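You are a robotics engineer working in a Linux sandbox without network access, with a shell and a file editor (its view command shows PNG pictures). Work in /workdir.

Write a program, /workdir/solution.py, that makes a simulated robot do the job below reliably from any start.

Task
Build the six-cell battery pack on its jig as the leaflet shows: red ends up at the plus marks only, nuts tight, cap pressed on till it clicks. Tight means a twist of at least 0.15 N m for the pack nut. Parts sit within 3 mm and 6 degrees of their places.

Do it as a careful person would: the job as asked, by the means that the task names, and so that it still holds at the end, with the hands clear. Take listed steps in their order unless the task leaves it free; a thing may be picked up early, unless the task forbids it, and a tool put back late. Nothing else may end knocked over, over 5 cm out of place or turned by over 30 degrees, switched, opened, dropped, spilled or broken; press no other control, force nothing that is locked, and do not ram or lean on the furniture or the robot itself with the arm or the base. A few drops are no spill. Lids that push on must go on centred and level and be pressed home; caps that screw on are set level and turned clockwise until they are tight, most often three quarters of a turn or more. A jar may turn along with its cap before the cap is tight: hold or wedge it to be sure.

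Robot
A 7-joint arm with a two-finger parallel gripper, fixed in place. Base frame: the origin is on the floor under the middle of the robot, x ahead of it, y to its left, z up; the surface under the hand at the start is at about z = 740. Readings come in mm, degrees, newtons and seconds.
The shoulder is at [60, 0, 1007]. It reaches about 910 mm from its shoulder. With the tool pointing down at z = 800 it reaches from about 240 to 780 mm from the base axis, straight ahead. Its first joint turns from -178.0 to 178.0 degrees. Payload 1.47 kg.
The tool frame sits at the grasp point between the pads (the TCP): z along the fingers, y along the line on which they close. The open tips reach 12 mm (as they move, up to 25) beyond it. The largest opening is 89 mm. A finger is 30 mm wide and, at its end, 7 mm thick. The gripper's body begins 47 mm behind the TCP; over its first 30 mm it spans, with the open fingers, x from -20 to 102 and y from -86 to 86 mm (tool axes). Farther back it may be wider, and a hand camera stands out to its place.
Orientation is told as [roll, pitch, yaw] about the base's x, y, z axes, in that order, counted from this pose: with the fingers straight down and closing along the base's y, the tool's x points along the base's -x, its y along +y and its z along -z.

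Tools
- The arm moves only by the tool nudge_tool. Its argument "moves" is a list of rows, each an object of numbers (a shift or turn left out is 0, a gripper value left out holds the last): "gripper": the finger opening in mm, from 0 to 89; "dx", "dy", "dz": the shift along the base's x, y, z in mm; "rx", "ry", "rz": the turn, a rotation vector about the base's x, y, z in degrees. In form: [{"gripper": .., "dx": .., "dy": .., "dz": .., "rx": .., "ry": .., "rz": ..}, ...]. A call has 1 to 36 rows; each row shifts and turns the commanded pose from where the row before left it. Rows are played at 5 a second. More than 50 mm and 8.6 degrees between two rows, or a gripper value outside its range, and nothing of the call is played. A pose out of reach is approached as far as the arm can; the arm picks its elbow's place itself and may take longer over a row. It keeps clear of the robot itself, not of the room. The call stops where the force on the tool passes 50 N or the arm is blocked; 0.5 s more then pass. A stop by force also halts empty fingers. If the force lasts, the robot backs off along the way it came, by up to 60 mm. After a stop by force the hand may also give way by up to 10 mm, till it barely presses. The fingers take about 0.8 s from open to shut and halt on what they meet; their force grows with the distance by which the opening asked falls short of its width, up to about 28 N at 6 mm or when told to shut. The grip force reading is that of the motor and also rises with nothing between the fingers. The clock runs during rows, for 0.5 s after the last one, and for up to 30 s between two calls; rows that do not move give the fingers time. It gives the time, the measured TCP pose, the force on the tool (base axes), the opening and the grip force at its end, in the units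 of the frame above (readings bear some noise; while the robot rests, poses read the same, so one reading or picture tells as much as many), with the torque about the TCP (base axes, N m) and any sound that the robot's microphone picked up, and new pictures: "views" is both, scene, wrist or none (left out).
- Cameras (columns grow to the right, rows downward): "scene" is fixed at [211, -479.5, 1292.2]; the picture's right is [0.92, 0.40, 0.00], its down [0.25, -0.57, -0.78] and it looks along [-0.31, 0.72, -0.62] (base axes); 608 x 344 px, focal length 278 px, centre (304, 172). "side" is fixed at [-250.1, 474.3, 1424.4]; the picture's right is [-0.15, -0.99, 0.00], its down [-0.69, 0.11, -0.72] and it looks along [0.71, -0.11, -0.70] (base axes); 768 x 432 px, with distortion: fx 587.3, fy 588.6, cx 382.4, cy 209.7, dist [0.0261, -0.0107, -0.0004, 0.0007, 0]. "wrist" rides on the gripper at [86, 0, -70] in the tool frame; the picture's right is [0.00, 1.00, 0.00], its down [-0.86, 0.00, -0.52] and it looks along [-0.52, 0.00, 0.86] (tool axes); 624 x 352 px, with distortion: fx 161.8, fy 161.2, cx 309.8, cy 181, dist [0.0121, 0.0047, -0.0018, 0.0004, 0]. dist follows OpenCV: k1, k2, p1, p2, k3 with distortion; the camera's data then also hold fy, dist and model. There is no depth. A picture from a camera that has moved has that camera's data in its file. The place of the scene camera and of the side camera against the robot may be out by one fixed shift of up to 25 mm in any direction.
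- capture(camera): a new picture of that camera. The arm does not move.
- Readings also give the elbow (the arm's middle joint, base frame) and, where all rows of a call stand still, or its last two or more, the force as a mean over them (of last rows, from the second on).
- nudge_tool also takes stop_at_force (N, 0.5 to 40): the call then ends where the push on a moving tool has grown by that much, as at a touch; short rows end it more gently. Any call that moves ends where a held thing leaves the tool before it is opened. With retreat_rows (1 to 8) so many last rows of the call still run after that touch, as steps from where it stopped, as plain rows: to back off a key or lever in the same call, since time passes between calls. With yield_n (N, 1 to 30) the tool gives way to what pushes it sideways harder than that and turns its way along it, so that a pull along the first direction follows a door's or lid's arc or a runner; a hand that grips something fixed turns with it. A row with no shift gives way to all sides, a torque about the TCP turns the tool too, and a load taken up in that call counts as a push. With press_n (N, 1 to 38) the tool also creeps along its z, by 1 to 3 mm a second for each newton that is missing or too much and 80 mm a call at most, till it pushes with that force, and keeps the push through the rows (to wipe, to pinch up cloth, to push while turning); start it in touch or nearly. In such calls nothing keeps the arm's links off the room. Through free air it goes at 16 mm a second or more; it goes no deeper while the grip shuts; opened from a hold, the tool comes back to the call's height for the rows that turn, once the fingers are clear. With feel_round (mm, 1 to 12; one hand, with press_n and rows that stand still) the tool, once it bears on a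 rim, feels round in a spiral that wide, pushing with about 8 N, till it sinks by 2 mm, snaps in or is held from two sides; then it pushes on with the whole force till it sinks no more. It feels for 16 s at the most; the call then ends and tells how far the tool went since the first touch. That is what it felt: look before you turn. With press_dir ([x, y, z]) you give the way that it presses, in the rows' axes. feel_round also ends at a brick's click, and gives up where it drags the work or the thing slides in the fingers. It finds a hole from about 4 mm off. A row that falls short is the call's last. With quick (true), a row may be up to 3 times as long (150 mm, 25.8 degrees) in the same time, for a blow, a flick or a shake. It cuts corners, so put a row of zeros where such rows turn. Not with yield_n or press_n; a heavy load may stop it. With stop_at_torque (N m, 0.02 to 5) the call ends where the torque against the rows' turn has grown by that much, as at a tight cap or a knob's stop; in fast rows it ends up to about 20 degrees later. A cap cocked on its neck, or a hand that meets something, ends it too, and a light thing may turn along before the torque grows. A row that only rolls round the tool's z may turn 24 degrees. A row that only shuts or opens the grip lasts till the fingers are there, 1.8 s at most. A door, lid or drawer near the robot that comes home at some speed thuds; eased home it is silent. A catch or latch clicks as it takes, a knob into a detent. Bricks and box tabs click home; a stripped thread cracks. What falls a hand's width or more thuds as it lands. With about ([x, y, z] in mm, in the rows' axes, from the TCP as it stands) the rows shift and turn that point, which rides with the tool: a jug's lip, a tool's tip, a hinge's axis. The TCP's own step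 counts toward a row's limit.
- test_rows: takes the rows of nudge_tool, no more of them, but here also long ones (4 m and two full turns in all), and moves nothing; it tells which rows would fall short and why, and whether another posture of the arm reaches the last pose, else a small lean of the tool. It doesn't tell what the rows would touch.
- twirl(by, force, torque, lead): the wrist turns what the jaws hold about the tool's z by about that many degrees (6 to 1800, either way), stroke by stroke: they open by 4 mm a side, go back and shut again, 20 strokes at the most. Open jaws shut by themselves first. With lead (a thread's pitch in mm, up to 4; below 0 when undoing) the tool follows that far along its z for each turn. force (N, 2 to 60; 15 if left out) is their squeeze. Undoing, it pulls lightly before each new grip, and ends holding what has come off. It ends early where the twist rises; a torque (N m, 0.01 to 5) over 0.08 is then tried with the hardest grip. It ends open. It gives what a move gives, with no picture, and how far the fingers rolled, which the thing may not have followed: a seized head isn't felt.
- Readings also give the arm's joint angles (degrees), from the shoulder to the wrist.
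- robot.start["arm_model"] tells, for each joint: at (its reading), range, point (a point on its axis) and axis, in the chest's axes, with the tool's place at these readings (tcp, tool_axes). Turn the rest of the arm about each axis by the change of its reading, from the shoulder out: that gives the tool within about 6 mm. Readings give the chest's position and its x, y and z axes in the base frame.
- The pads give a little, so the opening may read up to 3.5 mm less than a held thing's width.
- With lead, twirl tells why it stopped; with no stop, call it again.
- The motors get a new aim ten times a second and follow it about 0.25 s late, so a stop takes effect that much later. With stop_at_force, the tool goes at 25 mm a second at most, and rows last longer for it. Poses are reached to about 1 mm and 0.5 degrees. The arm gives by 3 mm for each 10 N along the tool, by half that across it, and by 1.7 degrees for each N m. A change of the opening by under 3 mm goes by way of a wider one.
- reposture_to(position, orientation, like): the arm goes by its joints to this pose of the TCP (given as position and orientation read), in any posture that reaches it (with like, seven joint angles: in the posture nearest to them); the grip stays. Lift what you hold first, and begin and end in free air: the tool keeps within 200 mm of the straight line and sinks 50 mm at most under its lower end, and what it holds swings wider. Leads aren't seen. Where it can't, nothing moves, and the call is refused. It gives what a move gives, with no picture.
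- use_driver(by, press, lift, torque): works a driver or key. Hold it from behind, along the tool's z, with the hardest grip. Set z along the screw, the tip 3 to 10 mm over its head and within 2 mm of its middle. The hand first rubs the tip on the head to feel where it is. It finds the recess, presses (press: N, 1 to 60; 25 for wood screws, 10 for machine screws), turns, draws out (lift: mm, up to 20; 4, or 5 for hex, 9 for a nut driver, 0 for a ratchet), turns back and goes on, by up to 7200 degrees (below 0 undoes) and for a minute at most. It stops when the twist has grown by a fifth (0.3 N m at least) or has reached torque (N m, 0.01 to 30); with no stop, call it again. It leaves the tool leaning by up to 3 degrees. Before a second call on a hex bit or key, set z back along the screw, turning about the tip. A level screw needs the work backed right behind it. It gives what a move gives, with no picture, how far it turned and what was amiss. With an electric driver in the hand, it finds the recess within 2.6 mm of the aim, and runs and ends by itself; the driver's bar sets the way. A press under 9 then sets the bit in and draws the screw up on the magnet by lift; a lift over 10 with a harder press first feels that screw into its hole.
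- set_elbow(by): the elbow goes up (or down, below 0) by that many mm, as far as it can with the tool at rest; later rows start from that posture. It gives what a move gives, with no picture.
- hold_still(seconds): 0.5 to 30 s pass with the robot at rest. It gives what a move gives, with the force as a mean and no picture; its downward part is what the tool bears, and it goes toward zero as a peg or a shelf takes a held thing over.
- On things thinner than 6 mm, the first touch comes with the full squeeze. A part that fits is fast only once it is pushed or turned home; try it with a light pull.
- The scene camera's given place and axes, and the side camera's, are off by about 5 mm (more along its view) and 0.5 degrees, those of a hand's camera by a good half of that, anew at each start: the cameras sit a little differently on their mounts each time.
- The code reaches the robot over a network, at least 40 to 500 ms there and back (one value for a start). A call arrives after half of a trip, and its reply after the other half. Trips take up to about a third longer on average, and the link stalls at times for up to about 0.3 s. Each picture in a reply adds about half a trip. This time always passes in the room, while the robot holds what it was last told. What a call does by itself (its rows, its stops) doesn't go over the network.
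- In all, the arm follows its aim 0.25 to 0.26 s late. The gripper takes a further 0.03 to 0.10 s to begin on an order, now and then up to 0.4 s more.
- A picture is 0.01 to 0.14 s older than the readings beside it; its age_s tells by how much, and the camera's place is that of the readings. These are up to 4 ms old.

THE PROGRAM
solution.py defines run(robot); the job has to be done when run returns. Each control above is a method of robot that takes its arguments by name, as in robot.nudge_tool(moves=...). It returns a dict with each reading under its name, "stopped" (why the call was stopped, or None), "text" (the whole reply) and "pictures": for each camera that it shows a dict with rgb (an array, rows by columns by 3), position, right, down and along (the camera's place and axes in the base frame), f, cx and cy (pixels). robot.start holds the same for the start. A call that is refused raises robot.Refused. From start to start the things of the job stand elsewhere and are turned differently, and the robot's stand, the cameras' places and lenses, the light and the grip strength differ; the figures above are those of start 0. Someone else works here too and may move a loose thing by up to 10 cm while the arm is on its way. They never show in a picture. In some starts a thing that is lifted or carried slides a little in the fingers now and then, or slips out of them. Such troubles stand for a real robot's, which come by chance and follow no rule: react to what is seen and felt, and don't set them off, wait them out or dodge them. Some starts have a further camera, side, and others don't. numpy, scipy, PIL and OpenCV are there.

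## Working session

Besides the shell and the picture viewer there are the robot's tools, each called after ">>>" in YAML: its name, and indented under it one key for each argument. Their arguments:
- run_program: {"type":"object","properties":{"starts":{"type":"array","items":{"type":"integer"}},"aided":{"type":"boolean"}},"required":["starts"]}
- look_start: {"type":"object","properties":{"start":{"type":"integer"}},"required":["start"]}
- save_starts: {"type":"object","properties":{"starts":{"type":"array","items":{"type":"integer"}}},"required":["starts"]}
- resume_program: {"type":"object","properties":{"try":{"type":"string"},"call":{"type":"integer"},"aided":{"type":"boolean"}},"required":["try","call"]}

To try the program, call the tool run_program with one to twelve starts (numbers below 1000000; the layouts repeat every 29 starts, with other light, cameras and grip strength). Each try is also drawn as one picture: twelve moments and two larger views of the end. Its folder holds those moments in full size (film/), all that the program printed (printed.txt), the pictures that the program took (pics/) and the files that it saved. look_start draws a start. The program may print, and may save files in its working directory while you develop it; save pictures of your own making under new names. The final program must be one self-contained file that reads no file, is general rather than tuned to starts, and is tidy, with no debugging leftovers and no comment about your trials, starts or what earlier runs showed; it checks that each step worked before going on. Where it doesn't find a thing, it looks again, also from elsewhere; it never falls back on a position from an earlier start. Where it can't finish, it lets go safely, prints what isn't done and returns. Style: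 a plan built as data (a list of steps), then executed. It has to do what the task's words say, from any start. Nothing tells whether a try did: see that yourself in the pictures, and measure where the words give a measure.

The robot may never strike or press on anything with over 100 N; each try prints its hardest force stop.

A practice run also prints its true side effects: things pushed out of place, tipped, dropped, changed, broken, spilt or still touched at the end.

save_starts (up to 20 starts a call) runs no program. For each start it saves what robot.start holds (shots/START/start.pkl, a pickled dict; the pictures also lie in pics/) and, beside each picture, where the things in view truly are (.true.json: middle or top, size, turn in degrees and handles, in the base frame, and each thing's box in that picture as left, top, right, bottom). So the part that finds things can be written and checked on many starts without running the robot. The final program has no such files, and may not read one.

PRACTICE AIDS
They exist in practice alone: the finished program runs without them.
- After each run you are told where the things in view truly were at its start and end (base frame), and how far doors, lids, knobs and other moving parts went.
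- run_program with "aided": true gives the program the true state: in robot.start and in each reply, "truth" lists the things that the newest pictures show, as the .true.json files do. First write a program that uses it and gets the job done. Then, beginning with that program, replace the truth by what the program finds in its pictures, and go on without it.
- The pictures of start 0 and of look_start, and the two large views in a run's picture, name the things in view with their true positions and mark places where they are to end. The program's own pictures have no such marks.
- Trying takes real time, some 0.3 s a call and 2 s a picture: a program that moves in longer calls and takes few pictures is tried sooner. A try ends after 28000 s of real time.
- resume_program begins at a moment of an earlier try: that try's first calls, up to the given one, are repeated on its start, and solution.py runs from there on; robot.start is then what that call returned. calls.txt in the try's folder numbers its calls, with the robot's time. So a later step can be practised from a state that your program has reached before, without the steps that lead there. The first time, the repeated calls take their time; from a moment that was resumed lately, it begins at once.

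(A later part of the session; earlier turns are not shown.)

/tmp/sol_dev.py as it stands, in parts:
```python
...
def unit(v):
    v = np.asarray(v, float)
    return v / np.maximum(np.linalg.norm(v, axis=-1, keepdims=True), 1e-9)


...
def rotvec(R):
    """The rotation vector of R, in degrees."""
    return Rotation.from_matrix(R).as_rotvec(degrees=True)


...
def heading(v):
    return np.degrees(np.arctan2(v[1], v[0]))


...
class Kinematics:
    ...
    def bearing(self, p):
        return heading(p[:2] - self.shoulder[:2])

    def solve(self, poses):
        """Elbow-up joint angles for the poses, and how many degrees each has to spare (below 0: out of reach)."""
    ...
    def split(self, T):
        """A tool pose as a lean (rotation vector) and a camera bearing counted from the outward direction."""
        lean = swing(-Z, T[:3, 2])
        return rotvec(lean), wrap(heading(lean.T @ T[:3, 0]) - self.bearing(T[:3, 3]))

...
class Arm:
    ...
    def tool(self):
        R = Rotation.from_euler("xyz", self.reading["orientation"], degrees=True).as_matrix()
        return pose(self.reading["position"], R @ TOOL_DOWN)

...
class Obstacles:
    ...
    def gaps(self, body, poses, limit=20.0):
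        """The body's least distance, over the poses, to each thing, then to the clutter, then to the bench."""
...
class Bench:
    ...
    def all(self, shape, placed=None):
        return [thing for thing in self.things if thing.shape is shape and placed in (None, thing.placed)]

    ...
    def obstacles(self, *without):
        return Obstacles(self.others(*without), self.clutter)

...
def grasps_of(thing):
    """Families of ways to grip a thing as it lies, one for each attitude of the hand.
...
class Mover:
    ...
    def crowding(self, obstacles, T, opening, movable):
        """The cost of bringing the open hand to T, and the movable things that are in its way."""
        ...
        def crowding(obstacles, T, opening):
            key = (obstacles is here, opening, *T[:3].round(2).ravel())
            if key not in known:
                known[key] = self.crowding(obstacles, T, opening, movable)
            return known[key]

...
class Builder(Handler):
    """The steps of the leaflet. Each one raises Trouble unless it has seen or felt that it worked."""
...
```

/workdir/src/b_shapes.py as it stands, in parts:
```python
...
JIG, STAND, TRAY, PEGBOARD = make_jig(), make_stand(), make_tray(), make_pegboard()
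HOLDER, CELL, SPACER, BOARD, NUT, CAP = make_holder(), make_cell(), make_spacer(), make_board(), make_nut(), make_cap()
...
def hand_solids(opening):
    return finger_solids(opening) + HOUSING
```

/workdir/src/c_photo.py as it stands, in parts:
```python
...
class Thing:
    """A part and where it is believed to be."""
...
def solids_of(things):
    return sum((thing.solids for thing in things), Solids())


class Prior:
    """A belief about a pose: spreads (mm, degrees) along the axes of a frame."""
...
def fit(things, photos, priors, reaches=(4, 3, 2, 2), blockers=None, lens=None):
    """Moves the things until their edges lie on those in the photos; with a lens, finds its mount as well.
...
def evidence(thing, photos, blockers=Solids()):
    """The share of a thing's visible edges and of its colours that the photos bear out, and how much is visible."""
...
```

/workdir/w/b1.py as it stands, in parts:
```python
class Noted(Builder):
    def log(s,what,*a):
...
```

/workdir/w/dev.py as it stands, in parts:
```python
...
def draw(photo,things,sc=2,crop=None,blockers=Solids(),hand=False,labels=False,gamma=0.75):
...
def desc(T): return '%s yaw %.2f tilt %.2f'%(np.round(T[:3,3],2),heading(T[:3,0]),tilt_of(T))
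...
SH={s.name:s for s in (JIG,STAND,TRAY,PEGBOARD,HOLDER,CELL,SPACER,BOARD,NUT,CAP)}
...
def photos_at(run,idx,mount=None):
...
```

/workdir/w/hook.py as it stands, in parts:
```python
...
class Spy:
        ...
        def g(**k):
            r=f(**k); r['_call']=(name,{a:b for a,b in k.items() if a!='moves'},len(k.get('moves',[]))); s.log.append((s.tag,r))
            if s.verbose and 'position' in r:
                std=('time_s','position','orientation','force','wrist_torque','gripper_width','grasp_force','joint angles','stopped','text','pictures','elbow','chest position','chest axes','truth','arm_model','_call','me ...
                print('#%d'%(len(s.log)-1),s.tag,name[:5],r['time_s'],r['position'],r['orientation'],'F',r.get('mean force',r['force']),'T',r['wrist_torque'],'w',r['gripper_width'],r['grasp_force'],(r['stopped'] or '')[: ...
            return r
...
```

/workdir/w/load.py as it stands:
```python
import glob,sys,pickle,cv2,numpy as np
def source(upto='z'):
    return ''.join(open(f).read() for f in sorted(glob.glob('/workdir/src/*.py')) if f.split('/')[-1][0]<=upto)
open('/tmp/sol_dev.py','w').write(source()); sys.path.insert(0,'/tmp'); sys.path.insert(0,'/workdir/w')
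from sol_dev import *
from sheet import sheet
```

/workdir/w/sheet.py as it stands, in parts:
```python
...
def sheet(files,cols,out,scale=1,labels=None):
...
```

>>> resume_program:
  try: "023_start5"
  call: 142
  aided: true

```text
start 5: the program ran to its end; ended at 1565 s after 487 calls; force stops 0; side effects: none; picture: runs/024_start5/film.png
truly, at the start (base frame, mm): cell holder middle [505.0, 554.0, 783.0], turned -53.0 degrees; battery cell middle [277.0, 498.0, 780.0], turned -45.0 degrees; battery cell middle [230.0, 400.0, 775.0], turned -40.0 degrees; battery cell middle [287.0, 602.0, 775.0], turned 176.0 degrees; battery cell middle [351.0, 498.0, 780.0], turned -45.0 degrees; battery cell middle [248.0, 562.0, 775.0], turned 141.0 degrees; battery cell middle [387.0, 535.0, 780.0], turned -45.0 degrees; cell spacer middle [386.0, 331.0, 760.0], turned -37.0 degrees; contact board middle [453.0, 170.0, 752.0], turned 157.0 degrees; pack nut middle [493.0, 321.0, 746.0], turned 168.0 degrees; pack nut middle [616.0, 335.0, 746.0], turned 117.0 degrees; connector cap middle [595.0, 265.0, 747.0], turned -115.0 degrees; red motor arm middle [635.0, 44.0, 770.0], turned -45.0 degrees; yellow motor arm middle [681.0, 90.0, 770.0], turned -45.0 degrees; yellow motor arm middle [727.0, -48.0, 770.0], turned -45.0 degrees; yellow propeller middle [734.0, 143.0, 750.0], turned -47.0 degrees
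truly, at the end (base frame, mm): cell holder middle [484.0, 400.0, 791.0], turned -45.0 degrees; battery cell middle [527.0, 357.0, 787.0], turned -92.0 degrees; battery cell middle [442.0, 442.0, 787.0], turned 31.0 degrees; battery cell middle [476.0, 408.0, 787.0], turned 124.0 degrees; battery cell middle [459.0, 425.0, 787.0], turned 80.0 degrees; battery cell middle [510.0, 374.0, 787.0], turned 58.0 degrees; battery cell middle [493.0, 391.0, 787.0], turned 176.0 degrees; cell spacer middle [485.0, 400.0, 815.0], turned -45.0 degrees; contact board middle [484.0, 400.0, 830.0], turned -45.0 degrees; pack nut middle [427.0, 458.0, 832.0], turned -130.0 degrees; pack nut middle [580.0, 552.0, 752.0], turned 76.0 degrees; connector cap middle [595.0, 265.0, 747.0], turned -115.0 degrees; battery pack leaflet middle [687.0, 625.0, 873.0], turned -37.0 degrees; cell stand middle [333.0, 516.0, 750.0], turned -45.0 degrees; pack parts board middle [367.0, 306.0, 747.0], turned -37.0 degrees; nut board middle [659.0, 272.0, 747.0], turned -42.0 degrees
Trying to put on the first nut: a move ended early: stopped in row 2: the held thing left the tool; the commanded pose is now the measured one.
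Trying to put on the first nut: the nut doesn't sit in its place.
Trying to put on the second nut: the nut can't be gripped where it lies.
Trying to put on the second nut: the nut can't be gripped where it lies.
Trying to put on the second nut: the nut can't be gripped where it lies.
Trying to put on the second nut: the nut can't be gripped where it lies.
Not done: put on the second nut; tighten the second nut; tighten the first nut; make sure that the second nut is still tight; press on the cap.
```

```bash
cd /workdir; grep -v -E "gripped w|standoff" runs/024_start5/notes.txt | cut -c1-200 | sed -e 's/\.0\([],]\)/\1/g'
```

```text
#0 t282 === put the holder in the jig
#4 t290 examine cell at [278, 499, 781]: 0.56/0.85 [278, 498, 781] d[1.1 0.5 0.8] dyaw 0 tilt 180/180
#10 t300 examine holder at [470, 385, 794]: 0.46/0.49 [509, 414, 769] FALSE
#15 t317 examine holder at [509, 414, 769]: 0.43/0.48 [509, 413, 769] FALSE
#23 t342 examine holder at [509, 413, 769]: 0.59/0.66 [464, 373, 772] d[0.8 0.8 0.7] dyaw 180 tilt 87/88
#35 t374 examine holder at [464, 373, 771]: 0.58/0.60 [464, 373, 771] d[0.9 0.8 0.2] dyaw 179 tilt 88/88
#35 t374 marks [-0.07, -0.07, -0.07, -0.07, -0.07, -0.06] [nan, nan, nan, nan, nan, nan]
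#38 t380 marks [-0.07, -0.07, -0.07, -0.07, -0.06, -0.06] [nan, nan, nan, nan, nan, nan]
#41 t386 marks [-0.07, -0.07, -0.07, -0.07, -0.06, -0.06] [nan, nan, nan, nan, nan, nan]
#41 t386 move cost 216.2 grasp 202.8 open 28 tilt 68>20 blockers [] goal [485, 401, 748]
#51 t416 hold 0.20>0.20 d [-0.5, -0.2, -0.2] r [-0.1, 0.1, 0.2] w 9.9 truth FALSE
#55 t421 lower err [0.1, 1, 0.3] F [0.5, 0, 0.2]
#63 t436 examine holder at [635, 432, 784]: 0.50/0.66 [634, 446, 784] d[0.4 0.7 1. ] dyaw 180 tilt 0/0
#69 t448 examine holder at [634, 446, 784]: 0.52/0.69 [634, 446, 784] d[0.5 0.8 1. ] dyaw 180 tilt 0/0
#69 t448 marks [-0.14, -0.11, -0.1, -0.09, -0.11, -0.11] [nan, nan, nan, nan, nan, nan]
#72 t459 marks [-0.13, -0.11, -0.09, -0.1, -0.1, -0.1] [nan, nan, nan, nan, nan, nan]
#75 t468 marks [-0.13, -0.11, -0.09, -0.1, -0.1, -0.1] [nan, nan, nan, nan, nan, nan]
#75 t468 move cost 11.7 grasp 7.9 open 48 tilt 12>12 blockers [] goal [485, 401, 748]
#85 t492 hold 0.26>0.41 d [0.5, 1.1, -0.8] r [0.2, -0.4, 0.1] w 29.8 truth d[-0.3  2.4  1.3] dyaw -0 tilt 0/0
#89 t497 lower err [0.1, -0.3, 11.4] F [-1.1, 0, -0.3]
#91 t502 lower err [-0.6, 0.8, 1.3] F [0.9, 0.2, 0.3]
#94 t505 sits 0.60 off 0.9 lean 0.1 d[1.  1.  0.5] dyaw -0 tilt 0/0
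#100 t520 pack [0.39 0.84 0.02] yaw -0.13 tilt 0.00 [0.59, 0.07, 0.56, 0.1, 0.57, 0.05]
#100 t520 === put in cell 1 with its red end up
#105 t529 examine cell at [231, 401, 775]: 0.77/0.79 [231, 401, 775] d[1.1 0.5 0.2] dyaw 0 tilt 0/0
#105 t529 move cost 1.4 grasp 0.5 open 39 tilt 0>0 blockers [] goal [444, 443, 787]
#114 t544 hold 0.43>0.51 d [1.7, 0.6, -2.1] r [-0.2, 0.5, 0] w 20.8 truth d[-1.9  1.8  1.5] dyaw 0 tilt 1/1
#118 t549 lower err [0.4, 0.2, 24.5] F [-0.1, 0.5, 0.2]
#120 t567 lower err [1.1, -0.3, 23.8] F [-1.1, -0.3, 0.9]
#122 t580 lower err [-3.5, 2.5, 9] F [-0.8, -0.1, -0.1]
#124 t587 lower err [-3, 1.4, 1.7] F [-0.3, 0.1, -0.7]
#127 t590 sits 0.49 off 1.0 lean 0.1 d[ 0.6  0.3 -0.5] dyaw 0 tilt 0/0
#127 t590 === put in cell 2 with its red end up
#133 t602 examine cell at [288, 602, 776]: 0.78/0.84 [288, 602, 775] d[1.1 0.2 0.3] dyaw 0 tilt 0/0
#133 t602 move cost 2.6 grasp 0.5 open 39 tilt 0>0 blockers [] goal [478, 409, 787]
#143 t622 hold 0.59>0.59 d [-0.1, -0.4, -0.2] r [0.1, 0, 0] w 20.8 truth d[0.5 0.5 0.1] dyaw 0 tilt 0/1
#147 t629 lower err [-1.3, -0.2, 0.8] F [1, -0.1, 0.7]
#150 t632 sits 0.67 off 1.9 lean 0.1 d[-0.3  0.2 -0.5] dyaw 0 tilt 0/0
#150 t632 === put in cell 3 with its red end up
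#156 t642 examine cell at [249, 563, 775]: 0.76/0.65 [249, 563, 775] d[1.  0.6 0.3] dyaw 0 tilt 0/0
#156 t642 move cost 1.2 grasp 0.5 open 39 tilt 0>0 blockers [] goal [512, 375, 787]
#166 t658 hold 0.48>0.51 d [-2.6, -0.1, 1] r [-0.1, -4.4, -0] w 20.8 truth d[-3.3  1.6 -0.5] dyaw 0 tilt 5/1
#170 t664 lower err [0, -1, 21.5] F [0.1, 0.4, 0.2]
#172 t674 lower err [-4.8, 0.2, -0.7] F [-0.7, -0.1, 1.4]
#175 t677 sits 0.67 off 1.5 lean 0.1 d[ 0.   1.2 -0.5] dyaw 0 tilt 0/0
#175 t677 === put in cell 1 with its red end down
#180 t685 examine cell at [351, 499, 781]: 0.71/1.01 [351, 499, 781] d[0.5 0.6 0.8] dyaw 0 tilt 180/180
#180 t685 move cost 4.8 grasp 0.5 open 39 tilt 0>0 blockers [] goal [461, 426, 787]
#189 t711 hold 0.14>0.19 d [0.6, 0.1, -0.1] r [-0.2, 9.5, 0.1] w 20.8 truth d[-3.2  3.2  1.4] dyaw 0 tilt 170/180
#193 t716 lower err [0.5, -0.4, 22] F [-1.9, 1.5, -0.7]
#195 t734 lower err [-0.8, -2.6, 21.6] F [-1.3, -0.2, 0.6]
#197 t746 lower err [-4.1, 1, -0.9] F [-0.7, 0.4, 0]
#200 t749 sits 0.50 off 1.6 lean 0.0 d[ 1.1 -0.2  0.5] dyaw 0 tilt 180/180
#200 t749 === put in cell 2 with its red end down
#205 t758 examine cell at [388, 536, 781]: 0.72/0.99 [388, 535, 780] d[0.3 0.2 0.2] dyaw 0 tilt 180/180
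#205 t758 move cost 3.5 grasp 0.5 open 39 tilt 0>0 blockers [] goal [495, 392, 787]
#214 t779 hold 0.17>0.31 d [-0, -0.3, -0.9] r [-0.1, 1.9, 0] w 20.8 truth d[ 0.8 -0.7  1.9] dyaw 0 tilt 178/180
#218 t784 lower err [-0.2, -0.7, 22.8] F [0.6, 0.2, 0.6]
#220 t791 lower err [-0.4, -3.1, 1.2] F [0.5, 0.1, 0.9]
#223 t794 sits 0.32 off 1.2 lean 0.0 d[0.5 0.8 0.5] dyaw 0 tilt 180/180
#228 t804 sits 0.71 off 1.4 lean 0.5 d[0.3 0.7 0.7] dyaw 0 tilt 180/180
#228 t804 === put in cell 3 with its red end down
#232 t812 examine cell at [278, 498, 781]: 0.55/0.85 [278, 499, 781] d[0.3 0.7 0.5] dyaw 0 tilt 180/180
#232 t812 move cost 2.7 grasp 0.5 open 39 tilt 0>0 blockers [] goal [528, 358, 787]
#241 t830 hold 0.21>0.30 d [1.5, -0, -1.9] r [0, 6.8, -0] w 20.9 truth d[ 3.4 -3.3  2.3] dyaw 0 tilt 173/180
#245 t835 lower err [-0.2, 0.8, 23.5] F [1.8, -1, -1.1]
#247 t845 lower err [1.5, -4.6, 1.5] F [-0.5, 0.5, 0.9]
#250 t848 sits 0.48 off 1.5 lean 0.1 d[1.1 0.7 0.5] dyaw 0 tilt 180/180
#250 t848 === put on the spacer
#255 t856 examine spacer at [386, 332, 760]: 0.93/0.89 [386, 332, 760] d[0.4 0.8 0.2] dyaw 180 tilt 0/0
#255 t856 move cost 3.5 grasp 1.5 open 48 tilt 0>0 blockers [] goal [486, 401, 810]
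#264 t872 hold 0.82>0.82 d [0.2, -0.6, -0.5] r [-0.1, -0.1, 0.1] w 30.0 truth d[0.7 0.6 0.5] dyaw 180 tilt 0/0
#268 t877 lower err [0.9, 0.2, 25.7] F [-0.3, 1, 0.6]
#270 t884 lower err [-2.2, -0.3, 13.6] F [-0.5, -0.8, 1.4]
#272 t890 lower err [-1.3, -1.6, 0.8] F [-0.6, 0.2, 0.7]
#275 t893 sits 0.68 off 1.8 lean 0.1 d[0.8 0.5 0. ] dyaw -180 tilt 0/0
#275 t893 === put on the contact board
#280 t902 examine board at [454, 171, 752]: 0.81/1.53 [453, 171, 752] d[ 0.1  1.  -0.2] dyaw 0 tilt 12/13
#280 t902 move cost 6.9 grasp 2.5 open 26 tilt 12>0 blockers [] goal [486, 401, 822]
#289 t922 hold 0.82>0.82 d [0, 0.6, -0.2] r [0, -0.3, 0.3] w 8.1 truth d[0.6 0.9 0.3] dyaw -1 tilt 0/1
#293 t928 lower err [0.1, -0.5, 1.6] F [-2.1, -0.1, -0.8]
#296 t932 sits 0.82 off 1.2 lean 0.4 d[ 1.3  0.6 -0.7] dyaw 0 tilt 0/0
#296 t932 === put on the first nut
#305 t954 examine nut at [494, 322, 747]: 0.69/2.41 [495, 322, 746] d[1.7 1.2 0.5] dyaw 0 tilt 4/0
#305 t954 move cost 11.5 grasp 4.9 open 42 tilt 16>12 blockers [] goal [428, 459, 829]
#314 t999 !! Trying to put on the first nut: a move ended early: stopped in row 2: the held thing left the tool; the commanded pose is now the measured one.
#323 t1020 examine nut at [490, 328, 748]: 0.70/2.42 [495, 320, 747] d[1.1 1.2 0.5] dyaw 0 tilt 5/0
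#331 t1035 examine nut at [618, 336, 747]: 0.75/2.66 [617, 336, 746] d[1.3 0.8 0.4] dyaw 0 tilt 0/0
#331 t1035 move cost 1.8 grasp 0.5 open 42 tilt 0>0 blockers [] goal [428, 459, 829]
#341 t1051 hold 0.91>0.91 d [-0.4, -0, -0.3] r [0, 0.1, -0] w 24.1 truth d[ 0.4 -0.4 -0.4] dyaw 0 tilt 0/0
#345 t1057 lower err [0.7, 1, 5.2] F [-0.3, -0.8, 0.4]
#347 t1075 lower err [3.6, 1.2, -2.9] F [1.1, 2.9, 11]
#350 t1079 sits 0.17 off 0.5 lean 0.0 FALSE
#355 t1087 sits 0.12 off 1.4 lean 1.8 FALSE
#355 t1087 !! Trying to put on the first nut: the nut doesn't sit in its place.
#363 t1102 examine nut at [428, 459, 836]: 
#378 t1140 examine nut at [202, 634, 746]: 
#387 t1166 examine nut at [584, 554, 747]: 0.34/1.12 [580, 554, 751] d[ 0.4  1.5 -1.1] dyaw 0 tilt 35/90 ; 0.43/0.32 [690, 547, 750] FALSE
#393 t1184 examine nut at [580, 554, 751]: 0.47/1.31 [581, 553, 752] d[1.2 1.4 0.3] dyaw 0 tilt 90/90
#402 t1208 examine nut at [495, 320, 747]: 0.69/2.45 [495, 320, 747] d[1.1 1.4 0.7] dyaw 0 tilt 5/0
#402 t1208 move cost 10.6 grasp 4.9 open 42 tilt 17>12 blockers [] goal [428, 459, 829]
#412 t1255 hold 0.45>0.50 d [-0.7, 0.1, -1] r [0, -2.1, 0] w 23.1 truth d[0.7 0.6 1.6] dyaw 0 tilt 2/6
#416 t1260 lower err [-1, -0.8, 1.3] F [0.3, -0.2, 0.1]
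#419 t1264 sits 0.54 off 1.2 lean 0.0 d[ 1.2  1.3 -0.1] dyaw 0 tilt 0/0
#419 t1264 === run the first nut down
#424 t1330 twirl 1080.0 None z 857.1 [[426, 457, 834], [580, 552, 752]]
#427 t1377 twirl 630.0 None z 853.9 [[427, 458, 832], [580, 552, 752]]
#428 t1380 === put on the second nut
#437 t1401 examine nut at [581, 553, 752]: 0.51/1.35 [581, 553, 752] d[ 1.1  1.4 -0.3] dyaw 0 tilt 90/90
#443 t1422 examine nut at [581, 553, 752]: 0.50/1.28 [581, 553, 752] d[ 1.1  1.4 -0.3] dyaw 0 tilt 90/90
#443 t1422 move none
#453 t1451 examine nut at [581, 553, 752]: 0.50/1.33 [581, 553, 752] d[ 1.2  1.5 -0.3] dyaw 0 tilt 90/90
#459 t1468 examine nut at [581, 553, 752]: 0.50/1.29 [581, 553, 752] d[1.2 1.5 0. ] dyaw 0 tilt 90/90
#459 t1468 move none
#469 t1497 examine nut at [581, 553, 752]: 0.53/1.34 [581, 554, 752] d[ 1.1  1.6 -0.1] dyaw 0 tilt 90/90
#469 t1497 move none
#479 t1527 examine nut at [581, 554, 752]: 0.49/1.34 [581, 554, 752] d[ 1.1  1.6 -0.4] dyaw 0 tilt 90/90
#485 t1550 examine nut at [581, 554, 752]: 0.50/1.33 [581, 554, 752] d[ 1.3  1.7 -0. ] dyaw 0 tilt 90/90
#485 t1550 move none
#487 t1565 !! Not done: put on the second nut; tighten the second nut; tighten the first nut; make sure that the second nut is still tight; press on the cap.
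#487 t1565 cpu 253.47
```

View /workdir/runs/024_start5/film.png

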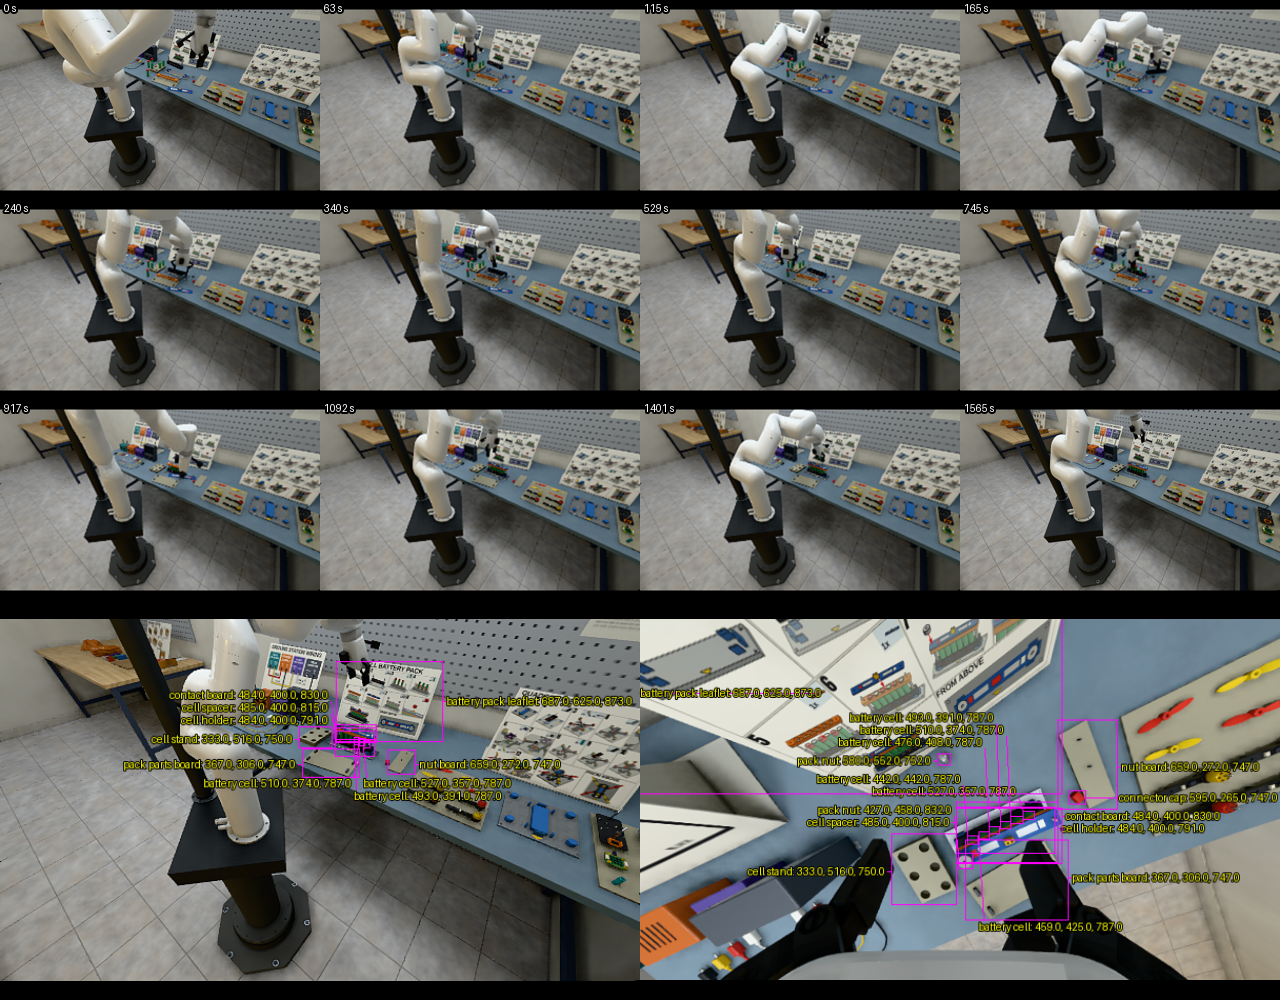

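```bash
cd /workdir/w; cat > t17.py <<'E'
from dev import *
run='../runs/024_start5'
S=pickle.load(open(run+'/states.pkl','rb')); st=pickle.loads(S[296])
P,lens=photos_at(run,[114,189,214,241,341,412],st['mount'])
known=[Thing(SH[n],T) for n,T,sc,pl,d in st['things'] if pl and n in('holder',)]
ims=[draw(p,known,2,(190,20,430,260)) for p in P]
sheet(ims,3,'a.png',1)
E
python3 t17.py; for r in 022_start0 023_start14 023_start19 023_start26; do echo $r; grep -E " hold |lower" ../runs/$r/notes.txt | cut -d' ' -f3- | sed -e 's/ F \[.*//' -e 's/ dyaw.*tilt/ t/' -e 's/, /,/g' | awk '/^hold/{printf "\n%s",$0;next}{printf " | %s",$3}' | cut -c1-170; echo; done
```

```text
022_start0

hold 0.77>0.77 d [-0.1,0.0,-0.2] r [-0.0,-0.1,-0.0] w 29.9 truth d[ 0.3 -0.2  0.6] t 0/0 | [-0.4,0.3,0.5]
hold 0.47>0.47 d [-0.1,-0.1,-0.2] r [-0.1,0.1,-0.0] w 21.0 truth d[ 0.5 -0.9 -0.1] t 0/1 | [0.5,0.4,0.3]
hold 0.69>0.69 d [-0.1,0.1,-0.2] r [-0.2,0.1,0.0] w 20.9 truth d[0.6 0.2 0.1] t 0/0 | [0.1,0.4,0.7]
hold 0.71>0.72 d [0.5,-0.2,-1.3] r [-0.6,-0.5,-0.0] w 20.8 truth d[-0.4  0.9  1.5] t 1/1 | [0.2,0.1,1.7]
hold 0.41>0.41 d [0.1,-0.1,0.1] r [-0.1,-0.1,-0.0] w 20.7 truth d[ 0.1 -0.8  0.9] t 180/180 | [0.9,-0.3,0.6]
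hold 0.32>0.35 d [-0.2,-0.3,-0.6] r [-0.1,1.7,0.0] w 20.7 truth d[-0.8 -0.4  0.5] t 179/179 | [-0.5,0.0,0.6]
hold 0.52>0.52 d [0.2,-0.1,0.2] r [0.0,-0.1,-0.0] w 20.7 truth d[-0.2  0.1  1.2] t 180/180 | [0.7,-0.2,0.5]
hold 0.79>0.79 d [-0.0,-0.2,-0.1] r [-0.0,0.0,0.2] w 29.8 truth d[-0.  -0.7  0.7] t 0/0 | [0.1,-0.0,13.3] | [0.4,0.8,0.8]
hold 0.76>0.76 d [0.1,-0.1,-0.4] r [-0.0,-0.1,0.0] w 8.2 truth d[ 0.6 -0.5  0.3] t 0/0 | [0.5,-0.4,1.7]
hold 0.64>0.64 d [-0.4,-0.0,-0.4] r [-0.0,0.0,0.0] w 23.2 truth d[-0.3  0.5  0.5] t 0/1 | [0.1,0.2,0.5]
hold 0.73>0.73 d [-0.2,0.3,-0.1] r [0.1,0.1,0.0] w 23.8 truth d[-0.4 -0.7  0. ] t 0/0 | [-0.1,-0.4,0.4]
hold 0.56>0.57 d [-1.0,-0.0,0.0] r [-0.0,0.3,0.0] w 13.8 truth d[ 1.2 -1.2 -0.1] t 0/0 | [0.4,1.4,10.5] | [1.1,-0.9,-1.2]

023_start14

hold 0.67>0.67 d [-0.2,-0.4,-0.2] r [0.0,0.2,0.1] w 29.7 truth d[-0.4 -0.1  0.4] t 0/0 | [0.1,0.4,0.2]
hold 0.47>0.47 d [-0.0,-0.1,-0.0] r [-0.1,0.0,0.0] w 20.8 truth d[-0.3 -0.9 -0.3] t 0/1 | [0.0,-0.9,0.2]
hold 0.66>0.66 d [-0.2,-0.1,-0.2] r [-0.0,0.1,-0.1] w 20.7 truth d[-0.4 -0.1  0. ] t 0/1 | [0.7,0.3,1.1]
hold 0.69>0.69 d [-0.1,0.0,-0.1] r [-0.2,0.1,-0.0] w 20.8 truth d[-0.5 -0.1 -0.9] t 0/1 | [0.9,0.2,-0.4]
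hold 0.51>0.51 d [0.1,-0.3,0.1] r [0.0,-0.1,-0.0] w 20.7 truth FALSE | [-0.3,-0.8,-0.2]
hold 0.30>0.32 d [0.5,-0.2,0.8] r [-0.4,3.4,0.1] w 20.9 truth d[-0.8  0.1 -0.3] t 177/179 | [-0.3,0.4,20.6] | [0.1,0.2,-0.3]
hold 0.64>0.64 d [0.1,-0.1,0.2] r [-0.0,-0.0,0.0] w 20.9 truth d[-0.1 -0.1  0.4] t 180/180 | [-0.3,0.7,22.0] | [1.1,-1.4,-0.1]
hold 0.77>0.77 d [-0.0,-0.4,-0.1] r [-0.1,-0.0,0.1] w 30.1 truth d[-0.5  0.   0.7] t 0/0 | [-0.2,-0.7,13.3] | [0.2,-1.0,0.5]
hold 0.90>0.90 d [-0.1,-0.4,-0.2] r [-0.0,-0.2,-0.3] w 8.0 truth d[-0.4 -0.1  0.5] t 0/0 | [0.1,-0.3,1.4]
hold 0.74>0.74 d [-0.1,-0.2,-0.1] r [-0.1,0.0,-0.0] w 23.8 truth d[-0.8  0.2 -0.1] t 0/1 | [0.0,-0.3,0.3]

023_start19

hold 0.83>0.83 d [-0.4,-0.7,-0.2] r [0.2,-0.0,0.0] w 30.0 truth d[0.6 0.2 0.8] t 0/0 | [-0.3,-0.2,0.6]
hold 0.41>0.42 d [-0.4,-0.4,-0.5] r [0.2,2.6,-0.0] w 20.8 truth d[ 0.9 -1.2  0.2] t 2/0 | [0.3,0.2,23.0] | [-1.0,-0.3,1.1]
hold 0.76>0.76 d [-0.1,0.2,-0.1] r [0.1,0.0,0.0] w 21.0 truth d[ 0.4 -0.3  0.1] t 0/1 | [0.9,-0.0,22.7] | [-1.4,1.1,-0.3]
hold 0.44>0.54 d [-1.9,-0.4,0.3] r [0.4,1.5,-0.0] w 20.8 truth d[ 0.9  0.1 -0.3] t 2/0 | [-0.6,0.9,0.9]
hold 0.52>0.52 d [-0.1,-0.2,-0.2] r [0.0,0.1,-0.0] w 20.5 truth d[ 0.6 -0.7  0.7] t 180/179 | [-0.9,-0.4,0.8]
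hold 0.39>0.39 d [-0.0,-0.1,-0.0] r [-0.0,0.0,-0.0] w 20.9 truth d[-0.5 -0.2  1.8] t 180/180 | [0.8,-0.4,22.7] | [-0.5,0.1,0.9]
hold 0.68>0.68 d [0.0,-0.1,-0.0] r [0.1,0.0,-0.2] w 20.7 truth d[0.1 0.3 0.8] t 180/180 | [0.1,-0.9,22.5] | [-1.5,1.0,-0.1]
hold 0.90>0.90 d [-0.0,-0.8,0.1] r [-0.1,0.2,0.1] w 30.1 truth d[1.1 0.2 0.4] t 0/0 | [0.5,-0.2,25.7] | [-0.5,0.9,0.3]
hold 0.72>0.72 d [-0.6,0.0,-0.4] r [-0.1,0.1,0.3] w 16.1 truth d[-1.2 -0.4  0.7] t 0/0 | [0.7,-0.4,13.9] | [-2.6,1.3,0.7]
hold 0.61>0.61 d [0.3,0.3,0.3] r [0.1,-0.1,-0.0] w 24.4 truth d[-0.3 -0.7 -0.5] t 0/5 | [0.4,0.4,4.0] | [3.9,-0.3,-1.8]
hold 0.69>0.69 d [-0.3,0.2,-0.2] r [0.1,0.1,-0.0] w 24.1 truth d[1.2 0.3 0.2] t 0/3 | [-0.4,-0.2,0.1]
hold 0.50>0.52 d [0.2,0.0,-1.2] r [0.0,-4.1,-0.0] w 14.0 truth d[-0.3 -0.1  1.7] t 4/1 | [-0.5,0.2,1.7]

023_start26

hold 0.89>0.89 d [-0.4,-0.1,-0.1] r [-0.0,-0.0,-0.0] w 7.9 truth ? tilt 0 | [-0.1,0.9,3.2]
hold 0.81>0.81 d [-0.3,0.3,0.1] r [0.2,0.2,0.0] w 30.0 truth ? tilt 0 | [0.4,-0.1,9.8] | [0.2,0.1,0.7]
hold 0.47>0.51 d [2.0,-0.1,-2.7] r [0.2,1.8,-0.0] w 20.7 truth d[ 2.1 -2.7  3.1] t 2/1 | [-0.8,0.1,25.3] | [3.0,-3.6,2.9] | [0.7,-2.0,3.0]
hold 0.65>0.65 d [-0.1,-0.0,-0.2] r [-0.1,0.1,-0.0] w 20.8 truth d[0.1 0.9 0.7] t 0/1 | [-0.2,-0.1,1.1]
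hold 0.64>0.64 d [-0.6,-0.1,-0.8] r [-0.0,2.7,0.0] w 20.7 truth d[0.7 0.2 1.2] t 3/0 | [1.0,0.5,23.6] | [5.2,-0.3,13.0] | [1.5,-0.6,1.8]
hold 0.57>0.57 d [-0.0,0.0,-0.0] r [-0.0,0.0,-0.0] w 20.4 truth d[ 0.2 -0.1  1.4] t 180/179 | [-0.2,0.3,0.8]
hold 0.40>0.40 d [-0.0,0.0,-0.0] r [0.1,0.0,0.0] w 20.6 truth d[ 0.2 -0.7  2.1] t 180/179 | [0.4,-0.2,1.4]
hold 0.46>0.46 d [-0.0,0.2,-0.0] r [-0.1,0.0,-0.0] w 20.8 truth d[ 0.7 -0.6  1.3] t 180/179 | [0.5,-0.2,0.4]
hold 0.85>0.85 d [-0.4,0.0,0.1] r [0.1,0.4,-0.1] w 29.8 truth d[-0.8 -0.1  0.8] t 0/1 | [-0.3,-0.6,0.7]
hold 0.61>0.72 d [-0.7,-0.1,3.2] r [-0.0,0.1,-0.1] w 8.2 truth d[-1.   0.6  1. ] t 0/0 | [1.9,-0.4,14.3] | [-1.0,0.6,2.0]
hold 0.75>0.75 d [0.0,-0.1,0.0] r [-0.0,-0.0,-0.0] w 23.2 truth d[-0.2  0.2  0.1] t 0/5 | [0.8,0.5,0.4]
hold 0.78>0.78 d [-0.1,-0.2,-0.0] r [-0.0,0.1,-0.0] w 23.7 truth d[-0.3 -0.4  1. ] t 0/1 | [-0.5,-0.4,0.5]
hold 0.53>0.53 d [-0.0,0.0,-0.0] r [0.0,-0.0,-0.0] w 13.8 truth d[-0.6  0.6  0.3] t 0/0 | [-0.1,0.7,0.7]
```

View /workdir/w/a.png

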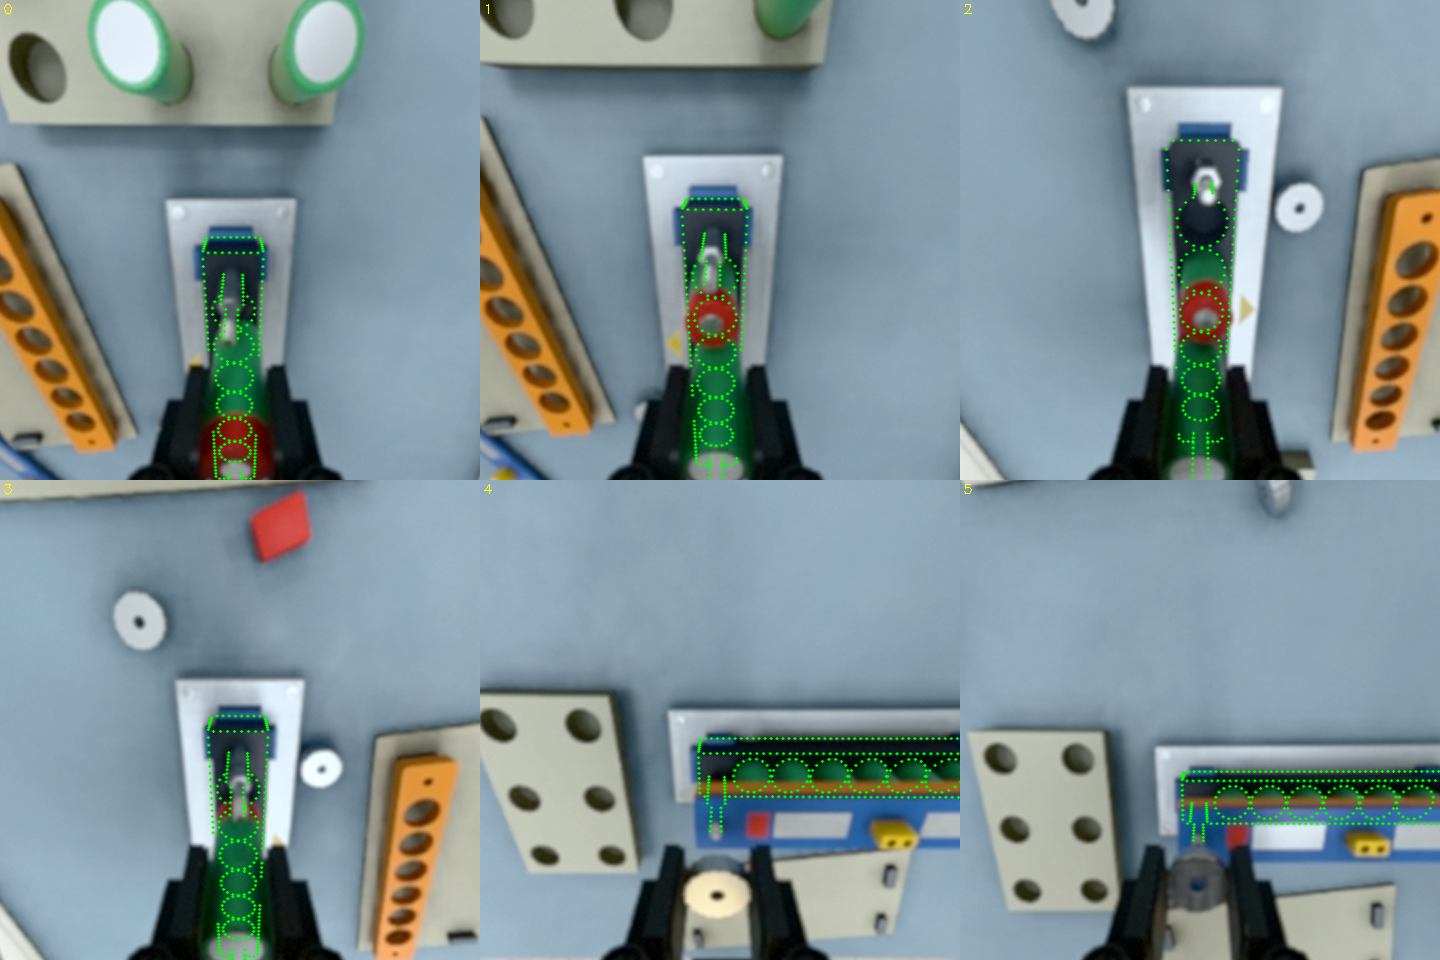

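```bash
cd /workdir/w; grep -A12 "put on the first nut" ../runs/023_start19/notes.txt | tail -32 | cut -c1-150 | grep -E "lower|sits|hold"; cat > t18.py <<'E'
from dev import *
for run in ['022_start0','023_start19','023_start26','023_start14','024_start5']:
    run='../runs/'+run
    S=pickle.load(open(run+'/states.pkl','rb')); ks=sorted(S); sts={k:pickle.loads(S[k]) for k in ks}
    k0=[k for k in ks if sts[k]['step']=='put on the first nut'][0]; st=sts[k0]
    notes=[l for l in open(run+'/notes.txt') if int(l.split()[0][1:])>k0]
    idx=[int(l.split()[0][1:]) for l in notes if ' hold ' in l or ' sits ' in l]
    P,lens=photos_at(run,idx,st['mount'])
    known=[Thing(SH[n],T) for n,T,sc,pl,d in st['things'] if pl or n=='jig']
    print(run,st['mount'][:3,3].round(1),rotvec(st['mount'][:3,:3]).round(2))
    for l in notes:
        i=int(l.split()[0][1:])
        if 'lower' in l: print('      ',l.split('F')[0].strip())
        if ' hold ' in l or ' sits ' in l:
            p=[p for p in P if p.i==i][0]; out=[]
            for sh in (BOARD,HOLDER,JIG):
                t0=[t for t in known if t.shape is sh][0]; t=Thing(sh,t0.T); bl=solids_of([k for k in known if k is not t0])
                sd=fit([t],[p],[Prior(t0.T,(1.5,1.5,0.05),(0.02,0.02,0.3))],(3,2,2),[bl])
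                d=t.T[:3,3]-t0.T[:3,3]; out.append('%s %s %.2f'%(sh.name,d[:2].round(1),evidence(t,[p],bl)[0]))
            print('  ',i,l.split()[2],'eye dir',unit((p.eye-p.tool[:3,3])[:2]).round(1),' | '.join(out))
E
python3 t18.py
```

```text
#277 t560 hold 0.61>0.61 d [0.3, 0.3, 0.3] r [0.1, -0.1, -0.0] w 24.4 truth d[-0.3 -0.7 -0.5] dyaw 0 tilt 0/5
#281 t565 lower err [0.4, 0.4, 4.0] F [-0.1, -0.3, -0.6]
#283 t578 lower err [3.9, -0.3, -1.8] F [-1.3, 0.1, -0.4]
#286 t582 sits 0.70 off 0.9 lean 0.0 d[ 1.1 -0.4 -0.1] dyaw 0 tilt 0/0
../runs/022_start0 [-0.1  0.9  4.8] [-0.06 -0.12 -0.02]
   347 hold eye dir [0.5 0.9] board [ 0.  -0.3] 0.77 | holder [-0.   0.2] 0.42 | jig [-0.2  0.3] 0.75
       #351 t735 lower err [0.1, 0.2, 0.5]
   354 sits eye dir [0.5 0.9] board [ 0.1 -0.2] 0.77 | holder [0.  0.1] 0.43 | jig [-0.   0.3] 0.74
   378 hold eye dir [0.7 0.7] board [ 1.4 -0.1] 0.69 | holder [ 0.6 -0.9] 0.40 | jig [-0.1 -0.2] 0.68
       #382 t895 lower err [-0.1, -0.4, 0.4]
   385 sits eye dir [0.7 0.7] board [0.6 0.8] 0.72 | holder [ 0.1 -0. ] 0.40 | jig [-0.2  0.2] 0.72
   1029 sits eye dir [0.7 0.7] board [0.8 1.5] 0.70 | holder [ 0.6 -0.6] 0.43 | jig [-0.4  0.3] 0.77
   1099 sits eye dir [-0.9  0.5] board [-0.3  1.6] 0.76 | holder [-0.1 -1.1] 0.56 | jig [-0.4  0.4] 0.78
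   1119 hold eye dir [-0.7  0.7] board [0.2 1.2] 0.63 | holder [0.2 0.2] 0.26 | jig [ 0.  -0.1] 0.83
       #1123 t2267 lower err [0.4, 1.4, 10.5]
       #1125 t2273 lower err [1.1, -0.9, -1.2]
   1128 sits eye dir [-0.7  0.7] board [0.1 0.9] 0.70 | holder [-0.3 -0.3] 0.17 | jig [ 0.  -0.2] 0.85
../runs/023_start19 [-2.  -0.4  2.6] [ 0.31 -0.16 -0.25]
   277 hold eye dir [1. 0.] board [-0.9  0.3] 0.78 | holder [-1.   0.8] 0.76 | jig [ 0.  -0.2] 0.73
       #281 t565 lower err [0.4, 0.4, 4.0]
       #283 t578 lower err [3.9, -0.3, -1.8]
   286 sits eye dir [1. 0.] board [-0.9 -0.6] 0.79 | holder [-0.7  0.4] 0.61 | jig [ 0.3 -0. ] 0.76
   350 hold eye dir [ 1.  -0.2] board [-1.4  0.4] 0.74 | holder [-1.2  0. ] 0.61 | jig [-0.1 -0.1] 0.71
       #354 t832 lower err [-0.4, -0.2, 0.1]
   357 sits eye dir [ 1.  -0.2] board [-0.9  1. ] 0.73 | holder [-0.5  0.2] 0.62 | jig [-0.   0.4] 0.76
   374 sits eye dir [-0.  1.] board [-0.7  0.7] 0.85 | holder [0.6 0. ] 0.10 | jig [-0.1  0.3] 0.85
   385 sits eye dir [0. 1.] board [-0.4 -0.6] 0.79 | holder [-0.4 -0.2] 0.49 | jig [-0.1 -0.1] 0.88
   396 sits eye dir [-0.7 -0.7] board [0.  1.3] 0.72 | holder [-0.8  0.7] 0.52 | jig [ 0.1 -0.1] 0.74
   415 hold eye dir [ 0. -1.] board [-0.3  0.9] 0.69 | holder [0. 0.] 0.20 | jig [0.2 0.3] 0.85
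       #419 t1146 lower err [-0.5, 0.2, 1.7]
   423 sits eye dir [ 0. -1.] board [-0.3  0.7] 0.74 | holder [-0.3 -0. ] 0.14 | jig [-0.1  0.6] 0.85
../runs/023_start26 [-0.9  2.  -2.4] [ 0.03 -0.13 -0.16]
   303 hold eye dir [0.7 0.7] board [-0.2 -1. ] 0.74 | holder [-0.7 -0.4] 0.63 | jig [ 0.2 -0.1] 0.73
       #307 t588 lower err [0.8, 0.5, 0.4]
   310 sits eye dir [0.7 0.7] board [-0.5 -0.8] 0.82 | holder [-0.6 -0.5] 0.60 | jig [-0.1 -0.2] 0.79
   335 hold eye dir [0.9 0.5] board [-1.5 -0.3] 0.73 | holder [-0.7 -0.6] 0.54 | jig [-0.1  0.1] 0.74
       #339 t747 lower err [-0.5, -0.4, 0.5]
   342 sits eye dir [0.9 0.5] board [-1.2 -0.5] 0.74 | holder [-0.3 -0.8] 0.51 | jig [-0.2 -0.1] 0.71
   359 sits eye dir [0.5 0.9] board [-1.6 -0.5] 0.67 | holder [-0.7 -0.7] 0.48 | jig [-0.3  0.3] 0.82
   370 sits eye dir [-0.2  1. ] board [ 0.3 -1. ] 0.72 | holder [-0.3 -0.9] 0.64 | jig [0.1 0.3] 0.70
   381 sits eye dir [-0.8  0.6] board [-0.6  0.4] 0.79 | holder [-0.6 -0.6] 0.65 | jig [-0.2  0.1] 0.84
   400 hold eye dir [ 0.7 -0.7] board [-0.9  0.3] 0.72 | holder [0.2 0.2] 0.08 | jig [-0.2  0.5] 0.81
       #404 t1052 lower err [-0.1, 0.7, 0.7]
   408 sits eye dir [ 0.7 -0.7] board [-0.5  0.3] 0.71 | holder [0.4 0.4] 0.18 | jig [-0.1  0.3] 0.81
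../runs/023_start14 [ 3.  -0.1 -1.1] [-0.04  0.42 -0.29]
   434 hold eye dir [0.5 0.8] board [ 0.1 -1.6] 0.69 | holder [-0.3 -1.3] 0.43 | jig [0.1 0.4] 0.74
       #438 t992 lower err [0.0, -0.3, 0.3]
   441 sits eye dir [0.5 0.9] board [-0.2 -1. ] 0.71 | holder [-0.6 -0.7] 0.36 | jig [0.2 0.3] 0.76
../runs/024_start5 [ 1.2 -2.   1.3] [-0.15  0.01 -0.18]
   341 hold eye dir [0.7 0.7] board [-0.6 -2.5] 0.64 | holder [-0.9 -0.5] 0.41 | jig [0.2 0. ] 0.76
       #345 t1057 lower err [0.7, 1.0, 5.2]
       #347 t1075 lower err [3.6, 1.2, -2.9]
   350 sits eye dir [0.7 0.7] board [-0.6 -1.1] 0.70 | holder [-0.8  0. ] 0.42 | jig [0.3 0.3] 0.73
   355 sits eye dir [-1.   0.3] board [-0.  -1.1] 0.76 | holder [-1.5 -0.2] 0.54 | jig [-0.6  0. ] 0.72
   412 hold eye dir [0.7 0.7] board [-0.3 -1.5] 0.81 | holder [-0.9 -0.6] 0.51 | jig [ 0.2 -0.3] 0.72
       #416 t1260 lower err [-1.0, -0.8, 1.3]
   419 sits eye dir [0.7 0.7] board [-0.6 -1.3] 0.78 | holder [-1.2 -0.8] 0.33 | jig [ 0.  -0.1] 0.78
```

```bash
cd /workdir/w; cat >> dev.py <<'E'
class Fake:
    Refused=Exception
    def __init__(s,st): s.start=st
def builder_at(run,call,first=None):
    S=pickle.load(open(run+'/states.pkl','rb')); st=pickle.loads(S[max(k for k in S if k<=call)])
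    L=pickle.load(open(run+'/log.pkl','rb')); s0=pickle.load(open((first or run)+'/log.pkl','rb'))[0][1]
    B=Builder(Fake(dict(s0,**[r for _,r in L[:call+1] if 'position' in r][-1]))); b=B.bench
    for n,T,sc,pl,d in st['things']:
        t=Thing(SH[n],T); t.score,t.placed,t.doubtful=sc,pl,d; b.things.append(t)
    b.jig=b.things[0]; b.missing=[Thing(SH[n],T) for n,T in st['missing']]; b.clutter=st['clutter']; b.bare,b.corner,b.step=st['bare']
    B.arm.lens.mount=st['mount']; B.pack,B.marks=st['pack'],st['marks']
    return B
E
cat > t19.py <<'E'
from dev import *
B=builder_at('../runs/024_start5',443,'../runs/023_start5')
nut=B.bench.all(NUT,False)[0]; print(desc(nut.T),nut.T[:3,2].round(2),heading(nut.T[:3,2]),B.kinematics.bearing(nut.middle))
here=B.bench.obstacles()
for fam in grasps_of(nut):
    T=nut.T@fam[0].hold; j,sp=B.kinematics.solve(T)
    print(T[:3,2].round(2),T[:3,0].round(1),j[0].round(),sp.round(),min(B.crowding(here,nut.T@g.hold,g.opening,[])[0] for g in fam), here.gaps(hand_solids(32),[T])[-2:].round())
c=B.bench.clutter; c=c[np.linalg.norm((c-nut.middle)[:,:2],axis=1)<110]; print(len(c),c[np.argsort(np.linalg.norm(c-nut.middle,axis=1))[:8]])
E
python3 t19.py
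```

```text
[587.47 551.75 752.26] yaw -104.32 tilt 90.00 [-0.97  0.25 -0.  ] 165.6756082625092 46.71583932196289
[ 0. -0. -1.] [ 1.  -0.2  0. ] [47. 82.  0. 17.  0. 80. 61.] [-90.] inf [-5.  7.]
[ 0.2  -0.05 -0.98] [ 0.9 -0.2  0.2] [ 50.  88.   0.   9. -11.  78.  66.] [-90.] inf [-4.  4.]
[-0.2   0.05 -0.98] [ 0.9 -0.2 -0.2] [44. 67.  0. 45. 10. 71. 55.] [-90.] inf [-12.   4.]
[ 0.41 -0.1  -0.91] [ 0.9 -0.2  0.4] [ 53.  70.   0.  44. -27.  59.  80.] [19.] inf [-3.  1.]
[-0.41  0.1  -0.91] [ 0.9 -0.2 -0.4] [40. 68.  0. 43. 19. 80. 50.] [-90.] inf [-20.   1.]
[ 0.62 -0.16 -0.77] [ 0.7 -0.2  0.6] [ 57.  67.   0.  54. -48.  55.  98.] [29.] inf [-2. -1.]
[-0.62  0.16 -0.77] [ 0.7 -0.2 -0.6] [37. 71.  0. 42. 27. 90. 46.] [-90.] inf [-22.  -4.]
[ 0.79 -0.2  -0.57] [ 0.6 -0.1  0.8] [ 60.  69.   0.  56. -66.  59. 113.] [31.] inf [-5. -3.]
[-0.79  0.2  -0.57] [ 0.6 -0.1 -0.8] [ 34.  73.   0.  41.  34. 100.  42.] [-90.] inf [-38. -37.]
[ 0.91 -0.23 -0.34] [ 0.3 -0.1  0.9] [ 63.  75.   0.  52. -81.  69. 124.] [26.] inf [-14.  -4.]
[-0.91  0.23 -0.34] [ 0.3 -0.1 -0.9] [ 31.  75.   0.  41.  39. 108.  40.] [-90.] inf [-49. -66.]
[ 0. -0. -1.] [-1.   0.2 -0. ] [  47.   82.    0.   17.    0.   80. -119.] [-90.] inf [-5.  7.]
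[-0.2   0.05 -0.98] [-0.9  0.2  0.2] [  44.   67.    0.   45.   10.   71. -125.] [-90.] inf [-8.  4.]
[ 0.2  -0.05 -0.98] [-0.9  0.2 -0.2] [  50.   88.    0.    9.  -11.   78. -114.] [-90.] inf [-4.  4.]
[-0.41  0.1  -0.91] [-0.9  0.2  0.4] [  40.   68.    0.   43.   19.   80. -130.] [-90.] inf [-11.   1.]
[ 0.41 -0.1  -0.91] [-0.9  0.2 -0.4] [  53.   70.    0.   44.  -27.   59. -100.] [19.] inf [-3.  1.]
[-0.62  0.16 -0.77] [-0.7  0.2  0.6] [  37.   71.    0.   42.   27.   90. -134.] [-90.] inf [-22.  -1.]
[ 0.62 -0.16 -0.77] [-0.7  0.2 -0.6] [ 57.  67.   0.  54. -48.  55. -82.] [29.] inf [-2. -4.]
[-0.79  0.2  -0.57] [-0.6  0.1  0.8] [  34.   73.    0.   41.   34.  100. -138.] [-90.] inf [-38.  -3.]
[ 0.79 -0.2  -0.57] [-0.6  0.1 -0.8] [ 60.  69.   0.  56. -66.  59. -67.] [31.] inf [ -5. -37.]
[-0.91  0.23 -0.34] [-0.3  0.1  0.9] [  31.   75.    0.   41.   39.  108. -140.] [-90.] inf [-49.  -4.]
[ 0.91 -0.23 -0.34] [-0.3  0.1 -0.9] [ 63.  75.   0.  52. -81.  69. -56.] [27.] inf [-14. -66.]
623 [[608. 552. 752.]
 [608. 560. 752.]
 [608. 560. 760.]
 [600. 576. 752.]
 [600. 576. 760.]
 [608. 568. 752.]
 [584. 584. 752.]
 [576. 584. 752.]]
```

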